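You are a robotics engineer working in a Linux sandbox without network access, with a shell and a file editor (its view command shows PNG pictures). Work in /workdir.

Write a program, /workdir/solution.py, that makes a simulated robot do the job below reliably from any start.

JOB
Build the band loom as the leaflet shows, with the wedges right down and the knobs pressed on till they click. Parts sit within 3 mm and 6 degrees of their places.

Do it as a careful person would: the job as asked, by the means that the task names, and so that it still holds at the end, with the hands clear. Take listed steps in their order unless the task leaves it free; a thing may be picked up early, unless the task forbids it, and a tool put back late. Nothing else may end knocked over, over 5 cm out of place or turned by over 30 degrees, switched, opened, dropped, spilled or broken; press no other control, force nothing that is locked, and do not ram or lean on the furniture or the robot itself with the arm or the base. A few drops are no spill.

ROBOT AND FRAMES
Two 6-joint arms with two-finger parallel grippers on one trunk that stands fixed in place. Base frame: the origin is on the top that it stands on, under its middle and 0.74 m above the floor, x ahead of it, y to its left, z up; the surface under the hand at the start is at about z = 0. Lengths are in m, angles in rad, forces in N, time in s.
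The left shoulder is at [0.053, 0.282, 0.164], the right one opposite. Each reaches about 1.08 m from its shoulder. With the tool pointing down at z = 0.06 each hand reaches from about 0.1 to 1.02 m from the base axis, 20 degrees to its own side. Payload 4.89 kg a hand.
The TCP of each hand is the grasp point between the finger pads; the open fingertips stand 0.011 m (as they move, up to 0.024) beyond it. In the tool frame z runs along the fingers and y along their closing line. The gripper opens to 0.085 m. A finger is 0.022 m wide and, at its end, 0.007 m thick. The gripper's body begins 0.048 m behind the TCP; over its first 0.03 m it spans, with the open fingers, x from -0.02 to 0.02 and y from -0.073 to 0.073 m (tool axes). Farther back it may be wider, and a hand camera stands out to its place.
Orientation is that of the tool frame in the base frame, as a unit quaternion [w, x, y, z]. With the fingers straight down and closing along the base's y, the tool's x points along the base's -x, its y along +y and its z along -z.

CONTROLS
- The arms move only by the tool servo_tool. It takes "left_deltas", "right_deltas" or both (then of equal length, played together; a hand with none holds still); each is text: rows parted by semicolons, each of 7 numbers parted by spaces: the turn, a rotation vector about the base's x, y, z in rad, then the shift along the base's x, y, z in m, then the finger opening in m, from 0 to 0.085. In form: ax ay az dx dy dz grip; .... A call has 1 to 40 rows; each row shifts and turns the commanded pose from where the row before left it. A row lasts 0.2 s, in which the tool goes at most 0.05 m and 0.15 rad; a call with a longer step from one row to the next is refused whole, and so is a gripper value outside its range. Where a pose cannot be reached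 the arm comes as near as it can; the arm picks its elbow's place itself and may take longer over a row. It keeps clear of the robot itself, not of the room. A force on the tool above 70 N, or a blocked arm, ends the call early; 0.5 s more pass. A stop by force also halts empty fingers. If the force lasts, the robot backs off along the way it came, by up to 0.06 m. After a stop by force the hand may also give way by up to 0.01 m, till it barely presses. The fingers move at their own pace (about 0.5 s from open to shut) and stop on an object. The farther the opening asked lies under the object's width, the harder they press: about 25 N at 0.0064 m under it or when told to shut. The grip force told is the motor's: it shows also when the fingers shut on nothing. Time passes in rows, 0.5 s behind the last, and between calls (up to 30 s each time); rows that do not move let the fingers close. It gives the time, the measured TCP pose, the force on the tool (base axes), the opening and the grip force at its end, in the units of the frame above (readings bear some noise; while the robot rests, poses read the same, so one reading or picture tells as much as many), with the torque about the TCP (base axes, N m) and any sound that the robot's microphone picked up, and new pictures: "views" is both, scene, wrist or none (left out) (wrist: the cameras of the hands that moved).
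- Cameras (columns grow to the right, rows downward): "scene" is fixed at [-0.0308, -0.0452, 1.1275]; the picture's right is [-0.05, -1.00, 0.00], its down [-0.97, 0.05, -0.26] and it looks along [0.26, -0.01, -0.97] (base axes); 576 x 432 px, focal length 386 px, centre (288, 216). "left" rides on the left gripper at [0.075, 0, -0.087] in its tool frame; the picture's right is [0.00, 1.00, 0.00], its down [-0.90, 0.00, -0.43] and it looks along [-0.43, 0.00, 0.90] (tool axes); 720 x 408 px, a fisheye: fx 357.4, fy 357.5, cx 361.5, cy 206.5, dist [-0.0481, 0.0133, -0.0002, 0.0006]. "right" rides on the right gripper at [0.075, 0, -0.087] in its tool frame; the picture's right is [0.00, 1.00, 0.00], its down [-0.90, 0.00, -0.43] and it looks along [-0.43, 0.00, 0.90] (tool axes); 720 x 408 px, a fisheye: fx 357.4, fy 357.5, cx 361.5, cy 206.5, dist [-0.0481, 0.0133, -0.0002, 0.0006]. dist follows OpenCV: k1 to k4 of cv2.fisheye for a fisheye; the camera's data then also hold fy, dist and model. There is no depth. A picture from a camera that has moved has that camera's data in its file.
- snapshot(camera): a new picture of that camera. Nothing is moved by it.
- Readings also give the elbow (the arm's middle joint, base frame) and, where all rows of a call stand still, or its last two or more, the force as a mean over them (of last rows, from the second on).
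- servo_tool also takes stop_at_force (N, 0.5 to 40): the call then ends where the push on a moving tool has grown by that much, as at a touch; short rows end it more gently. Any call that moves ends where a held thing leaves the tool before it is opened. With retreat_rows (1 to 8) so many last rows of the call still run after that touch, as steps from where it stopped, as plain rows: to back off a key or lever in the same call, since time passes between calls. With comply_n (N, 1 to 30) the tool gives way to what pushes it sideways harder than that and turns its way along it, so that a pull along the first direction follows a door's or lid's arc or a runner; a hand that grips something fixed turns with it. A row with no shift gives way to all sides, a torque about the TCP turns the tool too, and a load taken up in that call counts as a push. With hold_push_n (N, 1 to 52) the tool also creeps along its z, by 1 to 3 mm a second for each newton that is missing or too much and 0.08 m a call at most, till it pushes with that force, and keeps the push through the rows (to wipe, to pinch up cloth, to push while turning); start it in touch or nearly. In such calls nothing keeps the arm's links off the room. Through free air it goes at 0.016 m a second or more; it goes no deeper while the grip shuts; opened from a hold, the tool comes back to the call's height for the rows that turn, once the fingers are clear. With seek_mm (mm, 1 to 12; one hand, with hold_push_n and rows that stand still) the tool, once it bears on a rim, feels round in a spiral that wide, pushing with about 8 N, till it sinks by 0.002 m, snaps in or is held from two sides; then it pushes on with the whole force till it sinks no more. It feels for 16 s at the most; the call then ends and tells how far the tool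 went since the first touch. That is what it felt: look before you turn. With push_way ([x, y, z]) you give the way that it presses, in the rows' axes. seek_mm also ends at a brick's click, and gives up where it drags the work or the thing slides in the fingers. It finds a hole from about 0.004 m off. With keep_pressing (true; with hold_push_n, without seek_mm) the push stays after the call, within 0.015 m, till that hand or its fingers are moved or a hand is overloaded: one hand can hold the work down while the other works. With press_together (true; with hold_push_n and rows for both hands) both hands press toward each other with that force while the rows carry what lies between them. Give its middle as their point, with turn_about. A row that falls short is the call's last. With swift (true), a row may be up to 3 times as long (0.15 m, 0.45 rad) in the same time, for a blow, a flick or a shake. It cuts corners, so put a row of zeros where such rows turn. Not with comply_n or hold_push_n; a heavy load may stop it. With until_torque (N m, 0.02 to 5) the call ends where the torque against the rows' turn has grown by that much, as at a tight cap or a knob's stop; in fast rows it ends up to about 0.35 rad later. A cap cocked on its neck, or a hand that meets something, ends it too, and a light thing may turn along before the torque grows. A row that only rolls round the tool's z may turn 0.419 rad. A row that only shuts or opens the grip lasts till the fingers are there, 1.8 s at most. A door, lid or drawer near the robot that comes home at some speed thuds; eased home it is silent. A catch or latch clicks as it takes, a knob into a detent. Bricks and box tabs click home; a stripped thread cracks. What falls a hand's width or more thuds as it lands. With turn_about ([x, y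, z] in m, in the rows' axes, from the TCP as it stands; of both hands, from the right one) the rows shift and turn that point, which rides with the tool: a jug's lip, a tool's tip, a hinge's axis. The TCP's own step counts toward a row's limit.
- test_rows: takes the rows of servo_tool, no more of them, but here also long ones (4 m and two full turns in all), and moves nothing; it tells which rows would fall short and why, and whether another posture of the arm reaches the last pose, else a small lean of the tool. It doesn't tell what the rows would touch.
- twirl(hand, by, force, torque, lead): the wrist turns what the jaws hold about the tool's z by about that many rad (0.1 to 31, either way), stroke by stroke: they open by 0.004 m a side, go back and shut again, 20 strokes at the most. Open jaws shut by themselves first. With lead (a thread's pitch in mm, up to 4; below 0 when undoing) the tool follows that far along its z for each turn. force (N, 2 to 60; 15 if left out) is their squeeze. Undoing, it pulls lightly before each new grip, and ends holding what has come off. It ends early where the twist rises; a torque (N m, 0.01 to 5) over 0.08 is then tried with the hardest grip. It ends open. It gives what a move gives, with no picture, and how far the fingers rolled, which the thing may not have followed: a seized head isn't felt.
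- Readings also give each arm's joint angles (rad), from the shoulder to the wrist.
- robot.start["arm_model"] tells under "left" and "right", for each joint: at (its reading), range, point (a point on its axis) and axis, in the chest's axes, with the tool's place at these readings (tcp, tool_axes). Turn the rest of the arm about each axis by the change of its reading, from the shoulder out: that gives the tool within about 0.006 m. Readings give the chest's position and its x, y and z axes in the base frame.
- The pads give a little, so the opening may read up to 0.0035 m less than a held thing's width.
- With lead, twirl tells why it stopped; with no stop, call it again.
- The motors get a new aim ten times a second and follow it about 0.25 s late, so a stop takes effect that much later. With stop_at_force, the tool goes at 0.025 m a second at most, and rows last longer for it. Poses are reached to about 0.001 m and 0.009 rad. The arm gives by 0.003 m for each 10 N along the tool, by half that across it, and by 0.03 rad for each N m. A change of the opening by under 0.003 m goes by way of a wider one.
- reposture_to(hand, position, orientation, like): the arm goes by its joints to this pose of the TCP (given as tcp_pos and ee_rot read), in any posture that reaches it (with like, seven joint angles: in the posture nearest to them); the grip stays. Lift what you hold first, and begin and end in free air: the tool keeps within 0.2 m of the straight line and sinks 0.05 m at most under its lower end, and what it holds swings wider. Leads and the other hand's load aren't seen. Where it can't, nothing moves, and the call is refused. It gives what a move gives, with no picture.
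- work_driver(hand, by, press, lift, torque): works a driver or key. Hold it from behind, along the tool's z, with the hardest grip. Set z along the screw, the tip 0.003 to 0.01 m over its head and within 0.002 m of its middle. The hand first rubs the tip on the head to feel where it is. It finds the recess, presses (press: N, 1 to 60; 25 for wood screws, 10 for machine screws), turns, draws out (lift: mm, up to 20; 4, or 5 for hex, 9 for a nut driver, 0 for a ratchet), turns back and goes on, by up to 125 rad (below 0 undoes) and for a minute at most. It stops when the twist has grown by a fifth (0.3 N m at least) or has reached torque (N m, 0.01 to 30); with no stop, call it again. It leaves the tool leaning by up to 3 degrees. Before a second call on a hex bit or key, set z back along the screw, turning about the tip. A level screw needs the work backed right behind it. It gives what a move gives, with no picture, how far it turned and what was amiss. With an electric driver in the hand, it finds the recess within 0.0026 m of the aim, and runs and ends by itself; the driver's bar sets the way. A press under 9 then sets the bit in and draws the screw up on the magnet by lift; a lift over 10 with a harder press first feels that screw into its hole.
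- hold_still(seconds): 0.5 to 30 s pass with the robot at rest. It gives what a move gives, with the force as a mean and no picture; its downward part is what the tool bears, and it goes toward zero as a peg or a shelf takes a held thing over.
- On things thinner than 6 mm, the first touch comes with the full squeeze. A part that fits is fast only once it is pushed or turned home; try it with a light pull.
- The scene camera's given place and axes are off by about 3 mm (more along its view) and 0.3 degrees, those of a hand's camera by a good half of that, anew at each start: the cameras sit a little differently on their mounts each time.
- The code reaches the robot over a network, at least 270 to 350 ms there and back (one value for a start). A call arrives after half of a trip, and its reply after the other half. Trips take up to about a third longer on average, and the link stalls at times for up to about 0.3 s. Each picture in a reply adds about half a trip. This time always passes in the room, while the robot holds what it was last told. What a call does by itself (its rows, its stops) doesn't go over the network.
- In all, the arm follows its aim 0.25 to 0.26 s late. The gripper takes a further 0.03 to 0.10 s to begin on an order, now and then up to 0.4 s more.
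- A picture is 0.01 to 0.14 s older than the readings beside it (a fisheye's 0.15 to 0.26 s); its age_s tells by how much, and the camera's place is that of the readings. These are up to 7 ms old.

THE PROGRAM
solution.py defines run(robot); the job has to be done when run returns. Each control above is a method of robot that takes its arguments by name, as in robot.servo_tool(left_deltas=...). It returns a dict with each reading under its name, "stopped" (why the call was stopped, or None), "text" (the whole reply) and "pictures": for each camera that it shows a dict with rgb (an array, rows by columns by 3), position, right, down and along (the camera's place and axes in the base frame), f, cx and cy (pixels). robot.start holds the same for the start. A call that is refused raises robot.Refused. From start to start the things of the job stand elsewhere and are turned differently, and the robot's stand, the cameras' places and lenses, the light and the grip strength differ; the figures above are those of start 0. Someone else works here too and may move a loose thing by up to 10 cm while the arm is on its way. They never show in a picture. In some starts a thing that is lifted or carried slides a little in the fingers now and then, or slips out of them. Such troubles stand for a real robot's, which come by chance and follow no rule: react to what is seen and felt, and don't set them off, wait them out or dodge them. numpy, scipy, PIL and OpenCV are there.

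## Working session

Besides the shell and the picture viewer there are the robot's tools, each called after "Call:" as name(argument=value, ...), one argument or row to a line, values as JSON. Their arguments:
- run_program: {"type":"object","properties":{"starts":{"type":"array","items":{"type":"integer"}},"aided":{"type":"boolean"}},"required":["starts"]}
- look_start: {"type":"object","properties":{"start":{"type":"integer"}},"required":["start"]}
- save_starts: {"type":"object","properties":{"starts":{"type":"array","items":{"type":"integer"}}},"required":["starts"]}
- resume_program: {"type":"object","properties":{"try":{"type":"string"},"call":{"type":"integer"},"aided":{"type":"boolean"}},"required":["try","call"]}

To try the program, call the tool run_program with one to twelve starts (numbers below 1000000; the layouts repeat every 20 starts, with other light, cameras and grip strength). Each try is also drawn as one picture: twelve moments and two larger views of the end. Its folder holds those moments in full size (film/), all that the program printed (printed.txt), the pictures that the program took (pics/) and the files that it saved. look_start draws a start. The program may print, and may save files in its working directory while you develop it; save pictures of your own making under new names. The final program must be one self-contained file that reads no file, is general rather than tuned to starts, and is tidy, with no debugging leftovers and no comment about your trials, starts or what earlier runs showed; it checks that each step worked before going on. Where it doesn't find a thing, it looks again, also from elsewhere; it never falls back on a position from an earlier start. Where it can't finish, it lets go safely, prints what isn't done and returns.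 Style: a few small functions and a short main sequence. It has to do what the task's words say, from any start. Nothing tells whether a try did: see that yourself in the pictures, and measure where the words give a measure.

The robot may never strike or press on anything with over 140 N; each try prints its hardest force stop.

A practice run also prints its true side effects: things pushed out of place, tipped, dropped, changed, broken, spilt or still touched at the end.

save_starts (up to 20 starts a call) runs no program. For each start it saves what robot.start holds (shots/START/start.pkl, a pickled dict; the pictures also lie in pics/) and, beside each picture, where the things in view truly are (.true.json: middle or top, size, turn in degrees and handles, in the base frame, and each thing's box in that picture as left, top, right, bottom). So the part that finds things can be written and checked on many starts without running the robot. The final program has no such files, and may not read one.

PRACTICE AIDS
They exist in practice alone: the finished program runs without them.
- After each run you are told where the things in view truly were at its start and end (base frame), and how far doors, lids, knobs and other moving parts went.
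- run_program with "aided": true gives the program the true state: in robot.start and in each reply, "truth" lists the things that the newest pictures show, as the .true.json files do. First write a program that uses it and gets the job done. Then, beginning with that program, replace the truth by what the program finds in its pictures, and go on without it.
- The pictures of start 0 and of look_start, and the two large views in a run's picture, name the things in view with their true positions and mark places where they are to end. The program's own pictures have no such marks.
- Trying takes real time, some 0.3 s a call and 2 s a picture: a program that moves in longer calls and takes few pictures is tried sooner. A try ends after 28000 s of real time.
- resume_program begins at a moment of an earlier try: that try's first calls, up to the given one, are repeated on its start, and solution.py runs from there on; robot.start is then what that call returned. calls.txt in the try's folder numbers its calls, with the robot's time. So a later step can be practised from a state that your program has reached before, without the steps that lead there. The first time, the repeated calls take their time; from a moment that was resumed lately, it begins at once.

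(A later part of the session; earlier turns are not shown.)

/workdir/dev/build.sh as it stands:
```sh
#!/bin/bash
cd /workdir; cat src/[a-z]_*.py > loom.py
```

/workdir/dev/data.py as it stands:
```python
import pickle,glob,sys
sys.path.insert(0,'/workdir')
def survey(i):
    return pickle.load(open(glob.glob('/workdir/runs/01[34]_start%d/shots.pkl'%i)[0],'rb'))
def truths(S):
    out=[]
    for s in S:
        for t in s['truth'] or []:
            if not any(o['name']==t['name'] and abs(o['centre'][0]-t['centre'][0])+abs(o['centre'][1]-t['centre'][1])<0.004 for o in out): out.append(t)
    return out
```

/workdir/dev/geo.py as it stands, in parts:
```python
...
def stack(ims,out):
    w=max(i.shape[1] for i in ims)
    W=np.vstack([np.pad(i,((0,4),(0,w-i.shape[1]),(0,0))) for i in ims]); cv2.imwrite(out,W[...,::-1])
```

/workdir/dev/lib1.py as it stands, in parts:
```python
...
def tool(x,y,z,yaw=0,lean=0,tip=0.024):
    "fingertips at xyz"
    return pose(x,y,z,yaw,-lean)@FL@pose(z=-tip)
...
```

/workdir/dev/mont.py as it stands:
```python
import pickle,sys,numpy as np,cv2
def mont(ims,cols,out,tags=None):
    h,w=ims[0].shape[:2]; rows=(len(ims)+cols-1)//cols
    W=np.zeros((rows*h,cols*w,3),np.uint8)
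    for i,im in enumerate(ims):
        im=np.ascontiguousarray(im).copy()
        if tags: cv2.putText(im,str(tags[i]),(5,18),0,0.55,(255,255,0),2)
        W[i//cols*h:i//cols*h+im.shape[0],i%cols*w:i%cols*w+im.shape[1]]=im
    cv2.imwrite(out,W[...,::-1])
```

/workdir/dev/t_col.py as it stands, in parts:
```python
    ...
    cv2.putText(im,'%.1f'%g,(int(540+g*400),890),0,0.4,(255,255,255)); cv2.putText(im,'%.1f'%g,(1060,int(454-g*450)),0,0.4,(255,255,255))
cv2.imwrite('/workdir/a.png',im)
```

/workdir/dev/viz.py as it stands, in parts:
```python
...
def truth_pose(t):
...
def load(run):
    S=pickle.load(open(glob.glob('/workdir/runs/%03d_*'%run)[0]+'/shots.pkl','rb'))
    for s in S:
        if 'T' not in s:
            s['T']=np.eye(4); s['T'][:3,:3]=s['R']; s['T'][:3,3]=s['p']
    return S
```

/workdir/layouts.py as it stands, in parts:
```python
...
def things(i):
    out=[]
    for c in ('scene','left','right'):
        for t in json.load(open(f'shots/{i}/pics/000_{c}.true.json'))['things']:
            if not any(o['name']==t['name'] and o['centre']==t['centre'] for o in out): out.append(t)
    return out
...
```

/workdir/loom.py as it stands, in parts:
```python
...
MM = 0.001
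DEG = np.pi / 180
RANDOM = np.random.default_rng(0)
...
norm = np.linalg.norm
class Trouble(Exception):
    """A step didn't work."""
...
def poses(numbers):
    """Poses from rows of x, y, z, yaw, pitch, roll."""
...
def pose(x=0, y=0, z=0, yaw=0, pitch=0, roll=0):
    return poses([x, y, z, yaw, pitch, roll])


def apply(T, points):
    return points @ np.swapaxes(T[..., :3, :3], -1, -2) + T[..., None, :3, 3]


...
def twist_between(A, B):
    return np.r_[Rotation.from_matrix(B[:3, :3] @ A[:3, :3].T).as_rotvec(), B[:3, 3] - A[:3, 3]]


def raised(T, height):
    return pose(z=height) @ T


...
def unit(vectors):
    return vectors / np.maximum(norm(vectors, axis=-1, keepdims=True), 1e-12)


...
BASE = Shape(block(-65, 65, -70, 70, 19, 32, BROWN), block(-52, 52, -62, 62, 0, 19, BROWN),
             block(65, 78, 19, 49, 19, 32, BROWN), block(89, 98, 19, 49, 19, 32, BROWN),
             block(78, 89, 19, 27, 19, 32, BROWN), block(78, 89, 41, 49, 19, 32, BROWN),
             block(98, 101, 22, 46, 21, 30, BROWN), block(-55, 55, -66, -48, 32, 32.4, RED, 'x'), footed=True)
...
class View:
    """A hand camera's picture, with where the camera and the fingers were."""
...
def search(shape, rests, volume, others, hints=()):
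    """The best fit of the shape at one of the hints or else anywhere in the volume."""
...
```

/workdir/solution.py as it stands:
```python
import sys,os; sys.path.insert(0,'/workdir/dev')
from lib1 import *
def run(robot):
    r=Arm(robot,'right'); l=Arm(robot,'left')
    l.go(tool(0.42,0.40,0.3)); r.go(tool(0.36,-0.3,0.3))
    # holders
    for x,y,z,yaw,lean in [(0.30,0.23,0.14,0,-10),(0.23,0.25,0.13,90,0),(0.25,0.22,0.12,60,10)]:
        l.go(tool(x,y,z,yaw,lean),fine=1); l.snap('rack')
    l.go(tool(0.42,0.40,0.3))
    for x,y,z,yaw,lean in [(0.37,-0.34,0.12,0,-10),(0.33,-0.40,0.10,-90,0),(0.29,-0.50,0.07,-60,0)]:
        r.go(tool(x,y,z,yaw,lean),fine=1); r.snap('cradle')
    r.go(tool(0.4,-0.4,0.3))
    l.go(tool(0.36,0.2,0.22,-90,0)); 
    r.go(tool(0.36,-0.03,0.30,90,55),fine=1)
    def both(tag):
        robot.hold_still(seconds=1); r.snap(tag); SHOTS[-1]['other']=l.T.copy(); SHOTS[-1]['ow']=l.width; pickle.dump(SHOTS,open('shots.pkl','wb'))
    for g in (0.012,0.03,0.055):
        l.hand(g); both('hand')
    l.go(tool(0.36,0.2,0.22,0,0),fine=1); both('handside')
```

View /workdir/start0/pics/000_scene.png

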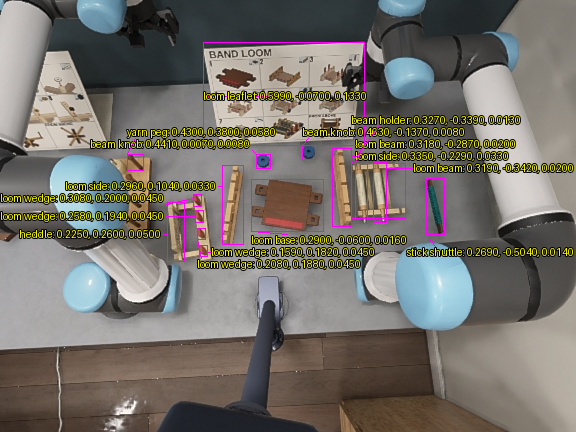

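```bash
cd /workdir; cat layouts.py | head -30; ls shots shots/0 shots/0/pics; python3 - <<'E'
import json
d=json.load(open('/workdir/shots/0/pics/000_scene.true.json'))
print(type(d))
for t in (d if isinstance(d,list) else d['things']): print({k:v for k,v in t.items() if k!='box'})
import pickle
s=pickle.load(open('/workdir/shots/0/start.pkl','rb'))
print(s.keys())
print(s['arm_model'])
E
```

```text
import json,pickle,numpy as np
def things(i):
    out=[]
    for c in ('scene','left','right'):
        for t in json.load(open(f'shots/{i}/pics/000_{c}.true.json'))['things']:
            if not any(o['name']==t['name'] and o['centre']==t['centre'] for o in out): out.append(t)
    return out
if __name__=='__main__':
  for i in range(20):
    s=pickle.load(open(f'shots/{i}/start.pkl','rb'))
    print('==',i,'L',s['left_tcp_pos'],s['left_ee_rot'],'R',s['right_tcp_pos'],s['right_ee_rot'],'chest',s['chest position'], 'shoulders',s['arm_model']['left']['point'][0],s['arm_model']['right']['point'][0], 'cam',s['pictures']['scene']['position'])
    by={}
    for t in things(i): by.setdefault(t['name'],[]).append((t['centre'][0],t['centre'][1],int(t['yaw'])))
    print('  ','; '.join(f"{k.replace('loom ','')}:{v if k!='loom wedge' else (v[0],v[-1])}" for k,v in by.items()))
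shots:
0
1
10
11
12
13
14
15
16
17
18
19
2
3
4
5
6
7
8
9

shots/0:
pics
start.pkl

shots/0/pics:
000_left.json
000_left.png
000_left.true.json
000_right.json
000_right.png
000_right.true.json
000_scene.json
000_scene.png
000_scene.true.json
<class 'dict'>
{'name': 'loom base', 'centre': [0.29, -0.06, 0.016], 'size': [0.202, 0.14, 0.032], 'yaw': -102.0, 'tilt': 0, 'foot_top_z': [0.0, 0.032]}
{'name': 'loom side', 'centre': [0.296, 0.104, 0.033], 'size': [0.032, 0.224, 0.066], 'yaw': -99.0, 'tilt': 0, 'foot_top_z': [0.0, 0.066]}
{'name': 'loom side', 'centre': [0.335, -0.229, 0.033], 'size': [0.032, 0.224, 0.066], 'yaw': -88.0, 'tilt': 0, 'foot_top_z': [0.0, 0.066]}
{'name': 'loom wedge', 'centre': [0.159, 0.182, 0.045], 'size': [0.008, 0.022, 0.078], 'yaw': -83.0, 'tilt': 0, 'foot_top_z': [0.006, 0.084]}
{'name': 'loom wedge', 'centre': [0.208, 0.188, 0.045], 'size': [0.008, 0.022, 0.078], 'yaw': -83.0, 'tilt': 0, 'foot_top_z': [0.006, 0.084]}
{'name': 'loom wedge', 'centre': [0.258, 0.194, 0.045], 'size': [0.008, 0.022, 0.078], 'yaw': -83.0, 'tilt': 0, 'foot_top_z': [0.006, 0.084]}
{'name': 'loom wedge', 'centre': [0.308, 0.2, 0.045], 'size': [0.008, 0.022, 0.078], 'yaw': -83.0, 'tilt': 0, 'foot_top_z': [0.006, 0.084]}
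{'name': 'heddle', 'centre': [0.225, 0.26, 0.05], 'size': [0.172, 0.014, 0.084], 'yaw': 7.0, 'tilt': 0, 'foot_top_z': [0.008, 0.092]}
{'name': 'loom beam', 'centre': [0.318, -0.287, 0.02], 'size': [0.022, 0.022, 0.187], 'yaw': -89.0, 'tilt': 90, 'foot_top_z': [0.009, 0.031]}
{'name': 'loom beam', 'centre': [0.319, -0.342, 0.02], 'size': [0.022, 0.022, 0.187], 'yaw': -89.0, 'tilt': 90, 'foot_top_z': [0.009, 0.031]}
{'name': 'stick shuttle', 'centre': [0.269, -0.504, 0.014], 'size': [0.17, 0.011, 0.027], 'yaw': 4.0, 'tilt': 0, 'foot_top_z': [0.0, 0.027]}
{'name': 'beam knob', 'centre': [0.441, 0.007, 0.008], 'size': [0.04, 0.04, 0.016], 'yaw': -9.0, 'tilt': 0, 'foot_top_z': [0.0, 0.016]}
{'name': 'beam knob', 'centre': [0.463, -0.137, 0.008], 'size': [0.04, 0.04, 0.016], 'yaw': -81.0, 'tilt': 0, 'foot_top_z': [0.0, 0.016]}
{'name': 'loom leaflet', 'centre': [0.599, -0.07, 0.133], 'size': [0.42, 0.193, 0.265], 'yaw': -90.0, 'tilt': 0, 'foot_top_z': [0.0, 0.265]}
{'name': 'beam holder', 'centre': [0.327, -0.339, 0.013], 'size': [0.14, 0.159, 0.025], 'yaw': -89.0, 'tilt': 0, 'foot_top_z': [0.0, 0.025]}
{'name': 'yarn peg', 'centre': [0.43, 0.38, 0.058], 'size': [0.018, 0.018, 0.11], 'yaw': -90.0, 'tilt': 0, 'foot_top_z': [0.003, 0.113]}
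dict_keys(['stopped', 'text', 't', 'left_tcp_pos', 'left_ee_rot', 'left_ft_force', 'left_ft_torque', 'left_width', 'left_gripper_force', 'left_joint angles', 'left_elbow', 'right_tcp_pos', 'right_ee_rot', 'right_ft_force', 'right_ft_torque', 'right_width', 'right_gripper_force', 'right_joint angles', 'right_elbow', 'chest position', 'chest axes', 'pictures', 'arm_model'])
{'left': {'at': [0.05096, 0.25988, 0.0, 1.38474, 1.64462, 1.5708, 0.05061], 'range': [[-2.96706, 2.96706], [-1.65806, 1.95477], [0.0, 0.0], [0.03491, 2.86234], [-1.15192, 4.76475], [-2.96706, 2.96706], [-3.05433, 3.05433]], 'point': [[0.06, 0.42, 0.0], [0.053, 0.2822, 0.0], [0.053, 0.2822, 0.0], [0.1687, 0.4075, 0.4108], [0.5591, 0.3876, 0.3819], [0.5527, 0.2607, 0.3819], [0.6525, 0.2556, 0.2818]], 'axis': [[0.0, 0.0, -1.0], [0.0509, 0.9987, 0.0], [0.0, 0.0, 0.0], [0.0509, 0.9987, 0.0], [-0.0509, -0.9987, 0.0], [0.9987, -0.0509, 0.0], [0.0, 0.0001, 1.0]], 'slides': [False, False, False, False, False, False, False], 'tcp': [0.6525, 0.2556, 0.1398], 'tool_axes': [[-1.0, 0.0002, 0.0], [0.0002, 1.0, -0.0001], [0.0, -0.0001, -1.0]]}, 'right': {'at': [0.03386, -0.12654, 0.0, 1.8127, 1.68634, 1.57027, 0.03421], 'range': [[-2.96706, 2.96706], [-1.65806, 1.95477], [0.0, 0.0], [0.03491, 2.86234], [-1.15192, 4.76475], [-2.96706, 2.96706], [-3.05433, 3.05433]], 'point': [[0.06, -0.42, 0.0], [0.0553, -0.2821, 0.0], [0.0553, -0.2821, 0.0], [0.0062, -0.4148, 0.4216], [0.3953, -0.4016, 0.3765], [0.3911, -0.2747, 0.3765], [0.491, -0.2713, 0.2765]], 'axis': [[0.0, 0.0, 1.0], [-0.0338, 0.9994, 0.0], [0.0, 0.0, 0.0], [-0.0338, 0.9994, 0.0], [0.0338, -0.9994, 0.0], [-0.9994, -0.0338, -0.0003], [0.0002, 0.0005, -1.0]], 'slides': [False, False, False, False, False, False, False], 'tcp': [0.4911, -0.2712, 0.1345], 'tool_axes':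 [[-1.0, 0.0004, -0.0002], [0.0004, 1.0, 0.0005], [0.0002, 0.0005, -1.0]]}}
```

```bash
cd /workdir; cat > dev/t_lay.py <<'E'
from viz import *
from layouts import things
def all_truth(i):
    out=truths(survey(i))
    for t in things(i):
        if not any(o['name']==t['name'] and abs(o['centre'][0]-t['centre'][0])+abs(o['centre'][1]-t['centre'][1])<0.004 for o in out): out.append(t)
    return out
S=330
def px(p): return (int((0.65-p[1])*S),int((0.60-p[0])*S))
def canvas():
    im=np.full((int(0.66*S),int(1.55*S),3),255,np.uint8)
    for y in(0.42,-0.42): cv2.circle(im,px((0.06,y)),int(0.075*S),(0,0,0),1)
    cv2.circle(im,px((0,0)),int(0.05*S),(0,0,0),1)
    return im
def rect(im,t,col):
    c=t['centre']; s=t['size']; y=t['yaw']*DEG
    if t['name']=='loom beam': s=[s[0],s[2]]
    P=apply(pose(c[0],c[1],0,y),np.array([[a*s[0]/2,b*s[1]/2,0] for a,b in((1,1),(1,-1),(-1,-1),(-1,1))]))
    cv2.polylines(im,[np.array([px(p) for p in P])],True,col,1)
if __name__=='__main__':
  ims=[];names=set()
  for i in range(20):
    im=canvas()
    for t in all_truth(i):
        names.add(t['name']); r=truth_pose(t)
        rect(im,t,(0,0,255) if r is None else (200,0,0) if r[0] is BASE else (0,130,0))
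        if r and r[0] is BASE:
            cv2.line(im,*[px(p) for p in apply(r[1],np.array([[-0.05,-0.06,0],[0.05,-0.06,0]]))],(255,0,0),3)
            cv2.circle(im,px(apply(r[1],np.array([[0.09,0,0]]))[0]),3,(0,0,255),-1)
    cv2.putText(im,str(i),(2,14),0,0.5,(0,0,0)); cv2.rectangle(im,(0,0),(im.shape[1]-1,im.shape[0]-1),(0,0,0)); ims.append(im)
  ims.append(ims[0]*0)
  cv2.imwrite('/workdir/a.png',np.vstack([np.hstack(ims[k:k+3]) for k in range(0,21,3)])[...,::-1]); print(names)
E
rm -f a.png; cd /workdir; bash dev/build.sh; OMP_NUM_THREADS=1 python3 dev/t_lay.py
```

```text
{'loom beam', 'loom wedge', 'loom base', 'beam holder', 'swift leaflet', 'axle post', 'heddle', 'yarn peg', 'loom leaflet', 'studded swift foot', 'loom side', 'beam knob', 'wedge holder', 'stick shuttle'}
```

View /workdir/a.png

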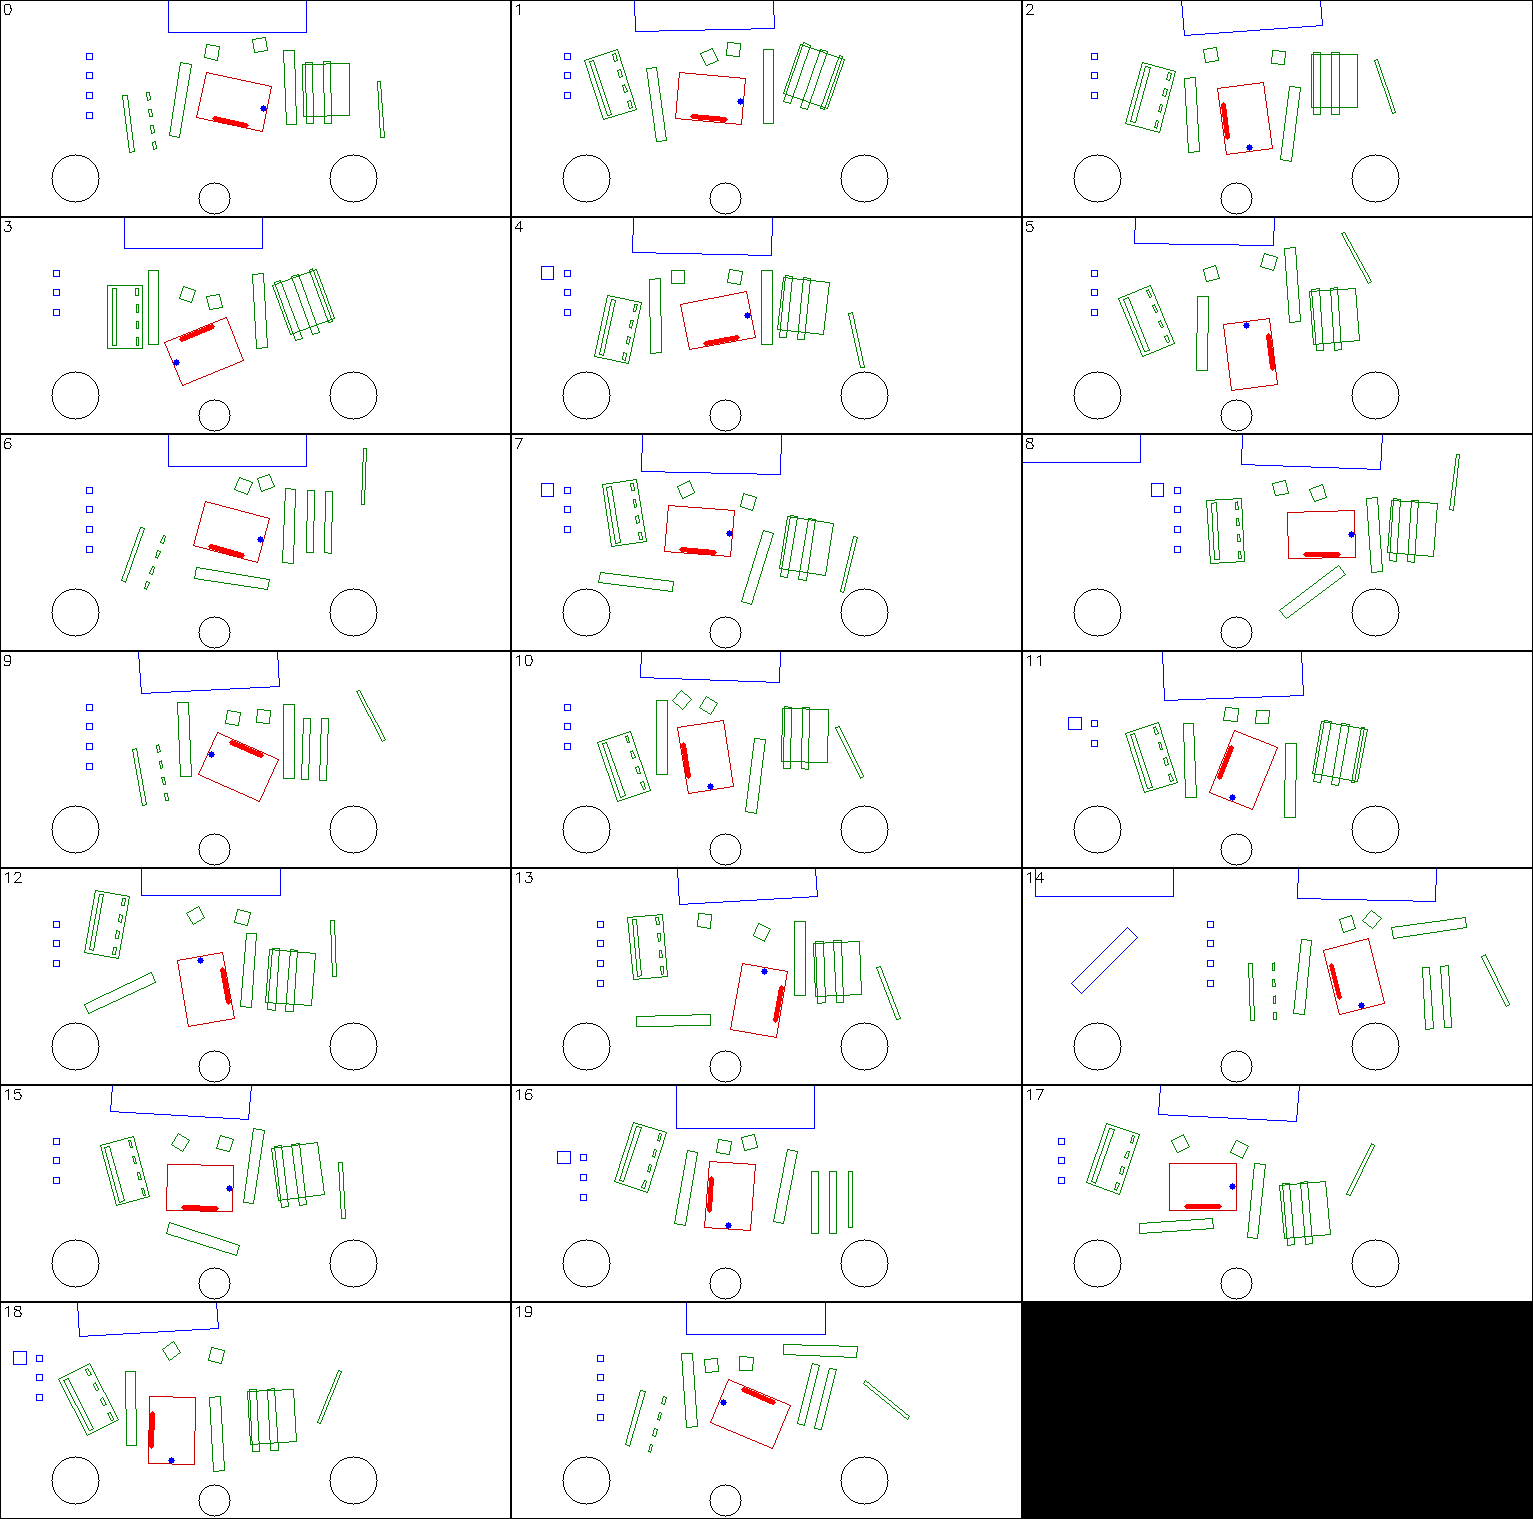

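```bash
cd /workdir
cat > src/f_reach.py <<'E'
# ---------------------------------------------------------------- what an arm can reach

HANDS = {'left': 1, 'right': -1}
DOWN = pose(pitch=np.pi)
UP = np.array([0, 0, 1.0])


def links_of(hand, tools):
    """For tool poses: points along the arm from the shoulder to the hand, the heading of its plane,
    and the slack of its joints (below 0 out of reach, from 1 on at ease)."""
    foot = np.array([0.06, 0.42 * HANDS[hand], 0.164])
    wrist = tools[:, :3, 3] - 0.242 * tools[:, :3, 2]
    x, y, _ = (wrist - foot).T
    turn = np.arctan2(y, x) + HANDS[hand] * np.arcsin(0.134 / np.maximum(np.hypot(x, y), 0.134))
    ahead = np.c_[np.cos(turn), np.sin(turn), 0 * turn]
    inward = HANDS[hand] * np.cross(ahead, UP)
    axis = unit(np.cross(tools[:, :3, 2], np.cross(UP, ahead)))
    hinge = wrist - 0.1 * axis - 0.134 * inward
    span = norm(hinge - foot, axis=1)
    rise = np.arctan2(hinge[:, 2] - foot[2], ((hinge - foot) * ahead).sum(1))
    rise += np.arccos(np.clip((0.425 ** 2 + span ** 2 - 0.392 ** 2) / (2 * 0.425 * span), -1, 1))
    elbow = foot + 0.425 * (np.cos(rise)[:, None] * ahead + np.sin(rise)[:, None] * UP)
    roll = np.arccos(np.clip(-(tools[:, :3, 0] * axis).sum(1), -1, 1))
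    slack = np.min([(np.hypot(x, y) - 0.16) / 0.08, (span - 0.18) / 0.08, (0.79 - span) / 0.08, (2.95 - roll) / 0.4], 0)
    hand_points = apply(tools, np.array([[0, 0, -0.15], [0.05, 0, -0.1], [0, 0, -0.05]])).swapaxes(0, 1)
    links = [*np.linspace(foot, elbow, 5) + 0.138 * inward, *np.linspace(elbow, hinge, 5), wrist - 0.1 * axis, wrist]
    return np.stack([*links, *hand_points], 1), turn, slack


def parked(hand):
    return pose(0.42, 0.42 * HANDS[hand], 0.35) @ DOWN


def numbers_of(hand, tool):
    """A tool pose as x, y, z, yaw, pitch, roll, with the yaw that the wrist's range gives it."""
    yaw, pitch, roll = Rotation.from_matrix((tool @ DOWN)[:3, :3]).as_euler('ZYX')
    turn = links_of(hand, tool[None])[1][0]
    return np.r_[tool[:3, 3], (yaw - turn + np.pi) % (2 * np.pi) - np.pi + turn, pitch, roll]
E
cat > src/h_arm.py <<'E'
# ---------------------------------------------------------------- moving an arm

class Arm:
    """One arm with its readings, its camera and the thing that it holds."""

    def __init__(self, robot, hand):
        self.robot, self.hand = robot, hand
        self.correction, self.opening, self.held = np.eye(4), 0.085, None
        self.read(robot.start)

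    def read(self, reply):
        self.tool = pose(*reply[self.hand + '_tcp_pos'])
        self.tool[:3, :3] = Rotation.from_quat(np.roll(reply[self.hand + '_ee_rot'], -1)).as_matrix()
        self.width, self.force = reply[self.hand + '_width'], np.array(reply[self.hand + '_ft_force'])

    def text(self, twists):
        return {self.hand + '_deltas': '; '.join(' '.join(f'{n:.6f}' for n in [*row, self.opening]) for row in twists)}

    def send(self, twists, **options):
        reply = self.robot.servo_tool(**self.text(twists), **options)
        self.read(reply)
        return reply

    def twists(self, path, step):
        rows = []
        for a, b in zip([self.tool, *path], path):
            twist = twist_between(a, b)
            count = int(max(norm(twist[3:]) / step, norm(twist[:3]) / 0.14)) + 1
            rows += [twist / count] * count
        return rows

    def follow(self, path, step=0.045):
        rows = self.twists(path, step) + [np.zeros(6)] * 2
        for first in range(0, len(rows), 40):
            stopped = self.send(rows[first:first + 40])['stopped']
            if stopped:
                raise Trouble(f'the {self.hand} arm was stopped: {stopped}')
        if norm(twist_between(self.tool, path[-1]) * np.repeat([0.15, 1], 3)) > 8 * MM:
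            raise Trouble(f'the {self.hand} arm fell short')

    def view(self):
        picture = self.robot.snapshot(camera=self.hand)['pictures'][self.hand]
        return View(picture, self.tool, self.width, self.correction)
E
bash dev/build.sh; cp loom.py solution.py; cat >> solution.py <<'E'

def line(hand, a, b, n=10):
    return poses(np.linspace(numbers_of(hand, a), numbers_of(hand, b), n + 1)[1:]) @ DOWN

def run(robot):
    import pickle
    out = []
    arms = {h: Arm(robot, h) for h in HANDS}
    for h, a in arms.items():
        a.follow([raised(a.tool, 0.38 - a.tool[2, 3]), *line(h, raised(a.tool, 0.38 - a.tool[2, 3]), parked(h))])
        print(h, np.round(twist_between(a.tool, parked(h)), 4))
    for h, a in arms.items():
        s = HANDS[h]
        home = pose(0.42, 0.1 * s, 0.25) @ DOWN
        a.follow(line(h, a.tool, home))
        n = 0
        while n < 450:
            lean = RANDOM.choice([0, 0, 0, 20, -20, 45, -45]) * DEG
            T = pose(RANDOM.uniform(0.07, 0.5), s * RANDOM.uniform(-0.35, 0.6), RANDOM.uniform(0.03, 0.15), RANDOM.uniform(-np.pi, np.pi), lean) @ DOWN
            path = line(h, a.tool, T)
            if links_of(h, path)[2].min() < -0.3: continue
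            n += 1
            r = robot.test_rows(**a.text([twist_between(p, q) for p, q in zip([a.tool, *path], path)]))
            out.append((h, path, r['text']))
        a.follow(line(h, a.tool, parked(h)))
    pickle.dump(out, open('reach.pkl', 'wb'))
E
```

```text
(no output)
```

Call:
run_program(
  starts=[0],
  aided=true,
)

```text
start 0: the program ran to its end; ended at 278 s after 906 calls; force stops 0; side effects: none; picture: runs/018_start0/film.png
truly, at the start (base frame, m): loom base middle [0.29, -0.06, 0.016], turned -102.0 degrees; loom side middle [0.296, 0.104, 0.033], turned -99.0 degrees; loom side middle [0.335, -0.229, 0.033], turned -88.0 degrees; loom wedge middle [0.159, 0.182, 0.045], turned -83.0 degrees; loom wedge middle [0.208, 0.188, 0.045], turned -83.0 degrees; loom wedge middle [0.258, 0.194, 0.045], turned -83.0 degrees; loom wedge middle [0.308, 0.2, 0.045], turned -83.0 degrees; heddle middle [0.225, 0.26, 0.05], turned 7.0 degrees; loom beam middle [0.318, -0.287, 0.02], turned -89.0 degrees; loom beam middle [0.319, -0.342, 0.02], turned -89.0 degrees; stick shuttle middle [0.269, -0.504, 0.014], turned 4.0 degrees; beam knob middle [0.441, 0.007, 0.008], turned -9.0 degrees; beam knob middle [0.463, -0.137, 0.008], turned -81.0 degrees; loom leaflet middle [0.599, -0.07, 0.133], turned -90.0 degrees; beam holder middle [0.327, -0.339, 0.013], turned -89.0 degrees; yarn peg middle [0.43, 0.38, 0.058], turned -90.0 degrees
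truly, at the end (base frame, m): loom base middle [0.29, -0.06, 0.016], turned -102.0 degrees; loom side middle [0.296, 0.104, 0.033], turned -99.0 degrees; loom side middle [0.335, -0.229, 0.033], turned -88.0 degrees; loom wedge middle [0.159, 0.182, 0.045], turned -83.0 degrees; loom wedge middle [0.208, 0.188, 0.045], turned -83.0 degrees; loom wedge middle [0.258, 0.194, 0.045], turned -83.0 degrees; loom wedge middle [0.308, 0.2, 0.045], turned -83.0 degrees; heddle middle [0.225, 0.26, 0.05], turned 7.0 degrees; loom beam middle [0.318, -0.287, 0.02], turned -89.0 degrees; loom beam middle [0.319, -0.342, 0.02], turned -89.0 degrees; stick shuttle middle [0.269, -0.504, 0.014], turned 4.0 degrees; beam knob middle [0.441, 0.007, 0.008], turned -9.0 degrees; beam knob middle [0.463, -0.137, 0.008], turned -81.0 degrees; yarn peg middle [0.43, 0.38, 0.058], turned -90.0 degrees; yarn peg middle [0.37, 0.38, 0.058], turned -90.0 degrees; yarn peg middle [0.31, 0.38, 0.058], turned -90.0 degrees
left [ 0.     -0.      0.      0.     -0.0002 -0.0004]
right [ 0.     -0.      0.      0.0004 -0.0002 -0.0005]
```

```bash
cd /workdir; cat > dev/t_reach.py <<'E'
from viz import *
import re,collections
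D=pickle.load(open(glob.glob('/workdir/runs/018_*/reach.pkl')[0],'rb'))
c=collections.Counter(re.sub(r'[-\d.]+','#',t)[:200] for h,p,t in D)
for k,v in c.most_common(8): print(v,repr(k))
print([t for h,p,t in D if 'short' in t][0])
E
python3 dev/t_reach.py
```

```text
750 'every row is in reach'
14 'left hand would fall short: row # (row #: the arm would meet the other arm; short by # m and # rad; no clear posture reaches the last pose from here; it does with the tool turned by [#, #, #] rad abou'
11 'left hand would fall short: row #, # (row #: the arm would meet the other arm; short by # m and # rad; no clear posture reaches the last pose from here)'
10 "left hand would fall short: row # (row #: the arm would meet the robot's body; short by # m and # rad; no clear posture reaches the last pose from here; it does with the tool turned by [#, #, #] rad a"
9 'left hand would fall short: row #, #, # (row #: the arm would meet the other arm; short by # m and # rad; no clear posture reaches the last pose from here)'
9 'left hand would fall short: row #, #, #, # (row #: the arm would meet the other arm; short by # m and # rad; no clear posture reaches the last pose from here)'
9 "right hand would fall short: row #, #, # (row #: the arm would meet the robot's body; short by # m and # rad; no clear posture reaches the last pose from here; it does with the tool turned by [#, #, #"
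9 "right hand would fall short: row # (row #: the arm would meet the robot's body; short by # m and # rad; no clear posture reaches the last pose from here; it does with the tool turned by [#, #, #] rad "
left hand would fall short: row 8, 9, 10 (row 8: the arm would meet the other arm; short by 0.01 m and 0.017 rad; no clear posture reaches the last pose from here)
```

```bash
cd /workdir; cat > dev/t_reach.py <<'E'
from viz import *
import re,collections
D=pickle.load(open(glob.glob('/workdir/runs/018_*/reach.pkl')[0],'rb'))
R=[]
for h,p,t in D:
    L,turn,slack=links_of(h,p); o=links_of('left' if h=='right' else 'right',parked('left' if h=='right' else 'right')[None])[0][0]
    other=norm(L[:,:,None]-o,axis=-1).min(2); pole=norm(L[...,:2],axis=-1)
    m=re.search(r'\(row (\d+): ([^;]*);',t)
    k=int(m.group(1))-1 if m else 10
    for j in range(min(k+1,10)):
        R.append((h,m.group(2) if j==k else 'ok',slack[j],other[j].min(),other[j].argmin(),pole[j].min(),pole[j].argmin(),p[j][:3,3]))
for why in set(r[1] for r in R):
    S=[r for r in R if r[1]==why]; print(why,len(S))
    if why=='ok': continue
    key={'other':lambda r:-r[3],'body':lambda r:-r[5]}.get(next((w for w in('other','body') if w in why),0),lambda r:-r[2])
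    for r in sorted(S,key=key)[:12]: print('   ',r[0],'slack %.2f other %.3f(%d) pole %.3f(%d)'%r[2:7],np.round(r[7],2))
S=[r for r in R if r[1]=='ok']
print('ok min other',np.round(sorted(r[3] for r in S)[:60:6],3),'pole',np.round(sorted(r[5] for r in S)[:60:6],3),'slack',np.round(sorted(r[2] for r in S)[:60:6],2))
E
python3 dev/t_reach.py
```

```text
the arm would meet the other arm 81
    right slack 1.00 other 0.153(14) pole 0.152(4) [0.26 0.27 0.14]
    left slack 0.02 other 0.150(14) pole 0.167(4) [ 0.25 -0.24  0.13]
    left slack 3.57 other 0.149(14) pole 0.166(10) [ 0.24 -0.24  0.16]
    left slack 2.56 other 0.147(14) pole 0.143(10) [ 0.17 -0.16  0.12]
    left slack 3.29 other 0.145(14) pole 0.173(10) [ 0.19 -0.17  0.1 ]
    left slack 2.49 other 0.143(14) pole 0.195(4) [ 0.19 -0.2   0.16]
    left slack 0.73 other 0.142(14) pole 0.192(4) [ 0.23 -0.21  0.13]
    right slack 2.39 other 0.140(14) pole 0.147(4) [0.24 0.25 0.07]
    left slack 1.48 other 0.140(13) pole 0.118(4) [ 0.24 -0.24  0.07]
    right slack 0.02 other 0.140(12) pole 0.108(4) [0.23 0.24 0.06]
    right slack 1.43 other 0.138(14) pole 0.155(4) [0.24 0.27 0.15]
    right slack 2.32 other 0.138(14) pole 0.163(4) [0.24 0.24 0.11]
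ok 8657
the arm would meet the robot's body 69
    right slack 0.63 other 0.532(10) pole 0.288(0) [ 0.13 -0.35  0.13]
    right slack 0.58 other 0.525(14) pole 0.287(0) [ 0.17 -0.22  0.15]
    right slack -0.26 other 0.543(11) pole 0.287(0) [ 0.2  -0.25  0.06]
    right slack -0.15 other 0.549(10) pole 0.287(0) [ 0.18 -0.28  0.1 ]
    right slack 0.48 other 0.517(13) pole 0.287(0) [ 0.2  -0.27  0.13]
    right slack 0.19 other 0.543(11) pole 0.286(0) [ 0.15 -0.27  0.13]
    right slack -0.19 other 0.532(13) pole 0.284(1) [ 0.19 -0.29  0.08]
    right slack 0.35 other 0.526(11) pole 0.282(13) [ 0.15 -0.25  0.13]
    left slack -0.04 other 0.550(3) pole 0.281(1) [0.24 0.29 0.08]
    left slack 0.30 other 0.514(4) pole 0.280(4) [0.16 0.46 0.05]
    left slack 0.22 other 0.512(13) pole 0.279(13) [0.17 0.28 0.15]
    left slack 0.52 other 0.498(13) pole 0.278(1) [0.2  0.22 0.16]
ok min other [0.102 0.124 0.129 0.131 0.137 0.142 0.145 0.146 0.148 0.151] pole [0.026 0.061 0.066 0.069 0.075 0.078 0.082 0.086 0.088 0.094] slack [-0.3  -0.28 -0.24 -0.22 -0.2  -0.18 -0.15 -0.12 -0.08 -0.07]
```

```bash
cd /workdir; cat > dev/t_reach.py <<'E'
from viz import *
import re,collections
D=pickle.load(open(glob.glob('/workdir/runs/018_*/reach.pkl')[0],'rb'))
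R=[]
HP=np.array([[0,0,-0.16],[0.06,0,-0.1],[0,0.04,-0.06],[0,-0.04,-0.06],[0,0.02,0],[0,-0.02,0],[0,0,-0.242]])
for h,p,t in D:
    L,turn,slack=links_of(h,p); oh='left' if h=='right' else 'right'; o=links_of(oh,parked(oh)[None])[0][0]
    H=apply(p,HP); foot=np.array([0.06,0.42*HANDS[h],0.164])
    A=np.concatenate([L[:,:11],H],1)
    other=norm(A[:,:,None]-o,axis=-1).min(2); pole=norm(A[...,:2],axis=-1)
    own=np.concatenate([L[:,:4],np.tile([foot,foot-[0,0,0.07],foot-[0,0,0.14]],(len(L),1,1))],1)
    od=norm(H[:,:,None]-own[:,None],axis=-1)
    m=re.search(r'\(row (\d+): ([^;]*);',t)
    k=int(m.group(1))-1 if m else 10
    for j in range(min(k+1,10)):
        R.append((h,m.group(2) if j==k else 'ok',slack[j],other[j].min(),other[j].argmin(),pole[j].min(),pole[j].argmin(),od[j].min(),od[j].min(1).argmin(),od[j].min(0).argmin(),p[j][:3,3]))
S=[r for r in R if 'body' in r[1]]
f='slack %.2f other %.3f(%d) pole %.3f(%d) own %.3f(%d,%d)'
for r in sorted([r for r in S if r[5]>0.16 and r[2]>0],key=lambda r:-r[7])[:8]: print('  own ',r[0],f%r[2:10],np.round(r[10],2))
for r in sorted([r for r in S if r[7]>0.16 and r[2]>0],key=lambda r:-r[5])[:10]: print('  pole ',r[0],f%r[2:10],np.round(r[10],2))
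for r in sorted([r for r in R if 'other' in r[1]],key=lambda r:-r[3])[:4]: print('  oth ',r[0],f%r[2:10],np.round(r[10],2))
S=[r for r in R if r[1]=='ok']
for k in(3,5,7): print(np.round(sorted(r[k] for r in S)[:100:10],3))
print(sorted([(round(r[5],3),r[6]) for r in S])[:30])
E
python3 dev/t_reach.py
```

```text
  own  left slack 0.77 other 0.406(4) pole 0.197(3) own 0.121(2,0) [0.27 0.33 0.14]
  own  left slack 0.40 other 0.434(4) pole 0.211(3) own 0.120(3,0) [0.24 0.36 0.15]
  own  right slack 0.48 other 0.507(12) pole 0.277(12) own 0.119(3,0) [ 0.2  -0.27  0.13]
  own  left slack 0.45 other 0.506(4) pole 0.255(2) own 0.119(2,0) [0.23 0.33 0.13]
  own  right slack 0.37 other 0.466(17) pole 0.208(17) own 0.118(2,0) [ 0.09 -0.27  0.12]
  own  left slack 0.35 other 0.481(17) pole 0.243(17) own 0.117(2,4) [0.17 0.34 0.14]
  own  left slack 0.52 other 0.488(12) pole 0.275(12) own 0.115(2,0) [0.2  0.22 0.16]
  own  left slack 0.22 other 0.470(4) pole 0.238(2) own 0.114(1,0) [0.24 0.34 0.12]
  pole  left slack 1.60 other 0.294(17) pole 0.053(14) own 0.320(1,0) [0.09 0.02 0.05]
  pole  left slack 0.93 other 0.230(12) pole 0.042(13) own 0.337(6,2) [ 0.07 -0.04  0.04]
  pole  left slack 2.21 other 0.228(14) pole 0.037(12) own 0.404(2,0) [ 0.08 -0.03  0.05]
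  pole  right slack 0.01 other 0.274(16) pole 0.031(13) own 0.219(6,1) [0.08 0.04 0.07]
  pole  left slack 1.74 other 0.254(13) pole 0.026(17) own 0.377(6,2) [ 0.15 -0.    0.13]
  pole  right slack 3.10 other 0.141(13) pole 0.018(10) own 0.434(6,3) [0.16 0.12 0.08]
  oth  right slack 2.39 other 0.134(14) pole 0.147(4) own 0.510(6,3) [0.24 0.25 0.07]
  oth  left slack 0.38 other 0.134(17) pole 0.161(3) own 0.575(6,3) [ 0.45 -0.34  0.05]
  oth  left slack 3.70 other 0.132(13) pole 0.082(10) own 0.465(6,3) [ 0.1  -0.14  0.08]
  oth  right slack 3.05 other 0.127(15) pole 0.164(10) own 0.494(6,3) [0.19 0.17 0.17]
[0.102 0.12  0.123 0.128 0.132 0.135 0.139 0.142 0.147 0.149]
[0.026 0.062 0.067 0.076 0.081 0.086 0.089 0.096 0.099 0.104]
[0.103 0.127 0.133 0.137 0.139 0.142 0.145 0.147 0.151 0.154]
[(np.float64(0.026), np.int64(10)), (np.float64(0.037), np.int64(17)), (np.float64(0.054), np.int64(10)), (np.float64(0.054), np.int64(12)), (np.float64(0.057), np.int64(10)), (np.float64(0.058), np.int64(14)), (np.float64(0.059), np.int64(12)), (np.float64(0.059), np.int64(17)), (np.float64(0.06), np.int64(10)), (np.float64(0.061), np.int64(10)), (np.float64(0.062), np.int64(13)), (np.float64(0.062), np.int64(17)), (np.float64(0.063), np.int64(14)), (np.float64(0.065), np.int64(10)), (np.float64(0.065), np.int64(10)), (np.float64(0.065), np.int64(10)), (np.float64(0.066), np.int64(12)), (np.float64(0.066), np.int64(14)), (np.float64(0.066), np.int64(17)), (np.float64(0.067), np.int64(17)), (np.float64(0.067), np.int64(17)), (np.float64(0.068), np.int64(10)), (np.float64(0.069), np.int64(10)), (np.float64(0.069), np.int64(10)), (np.float64(0.069), np.int64(10)), (np.float64(0.069), np.int64(14)), (np.float64(0.07), np.int64(10)), (np.float64(0.07), np.int64(12)), (np.float64(0.073), np.int64(10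)), (np.float64(0.076), np.int64(10))]
```

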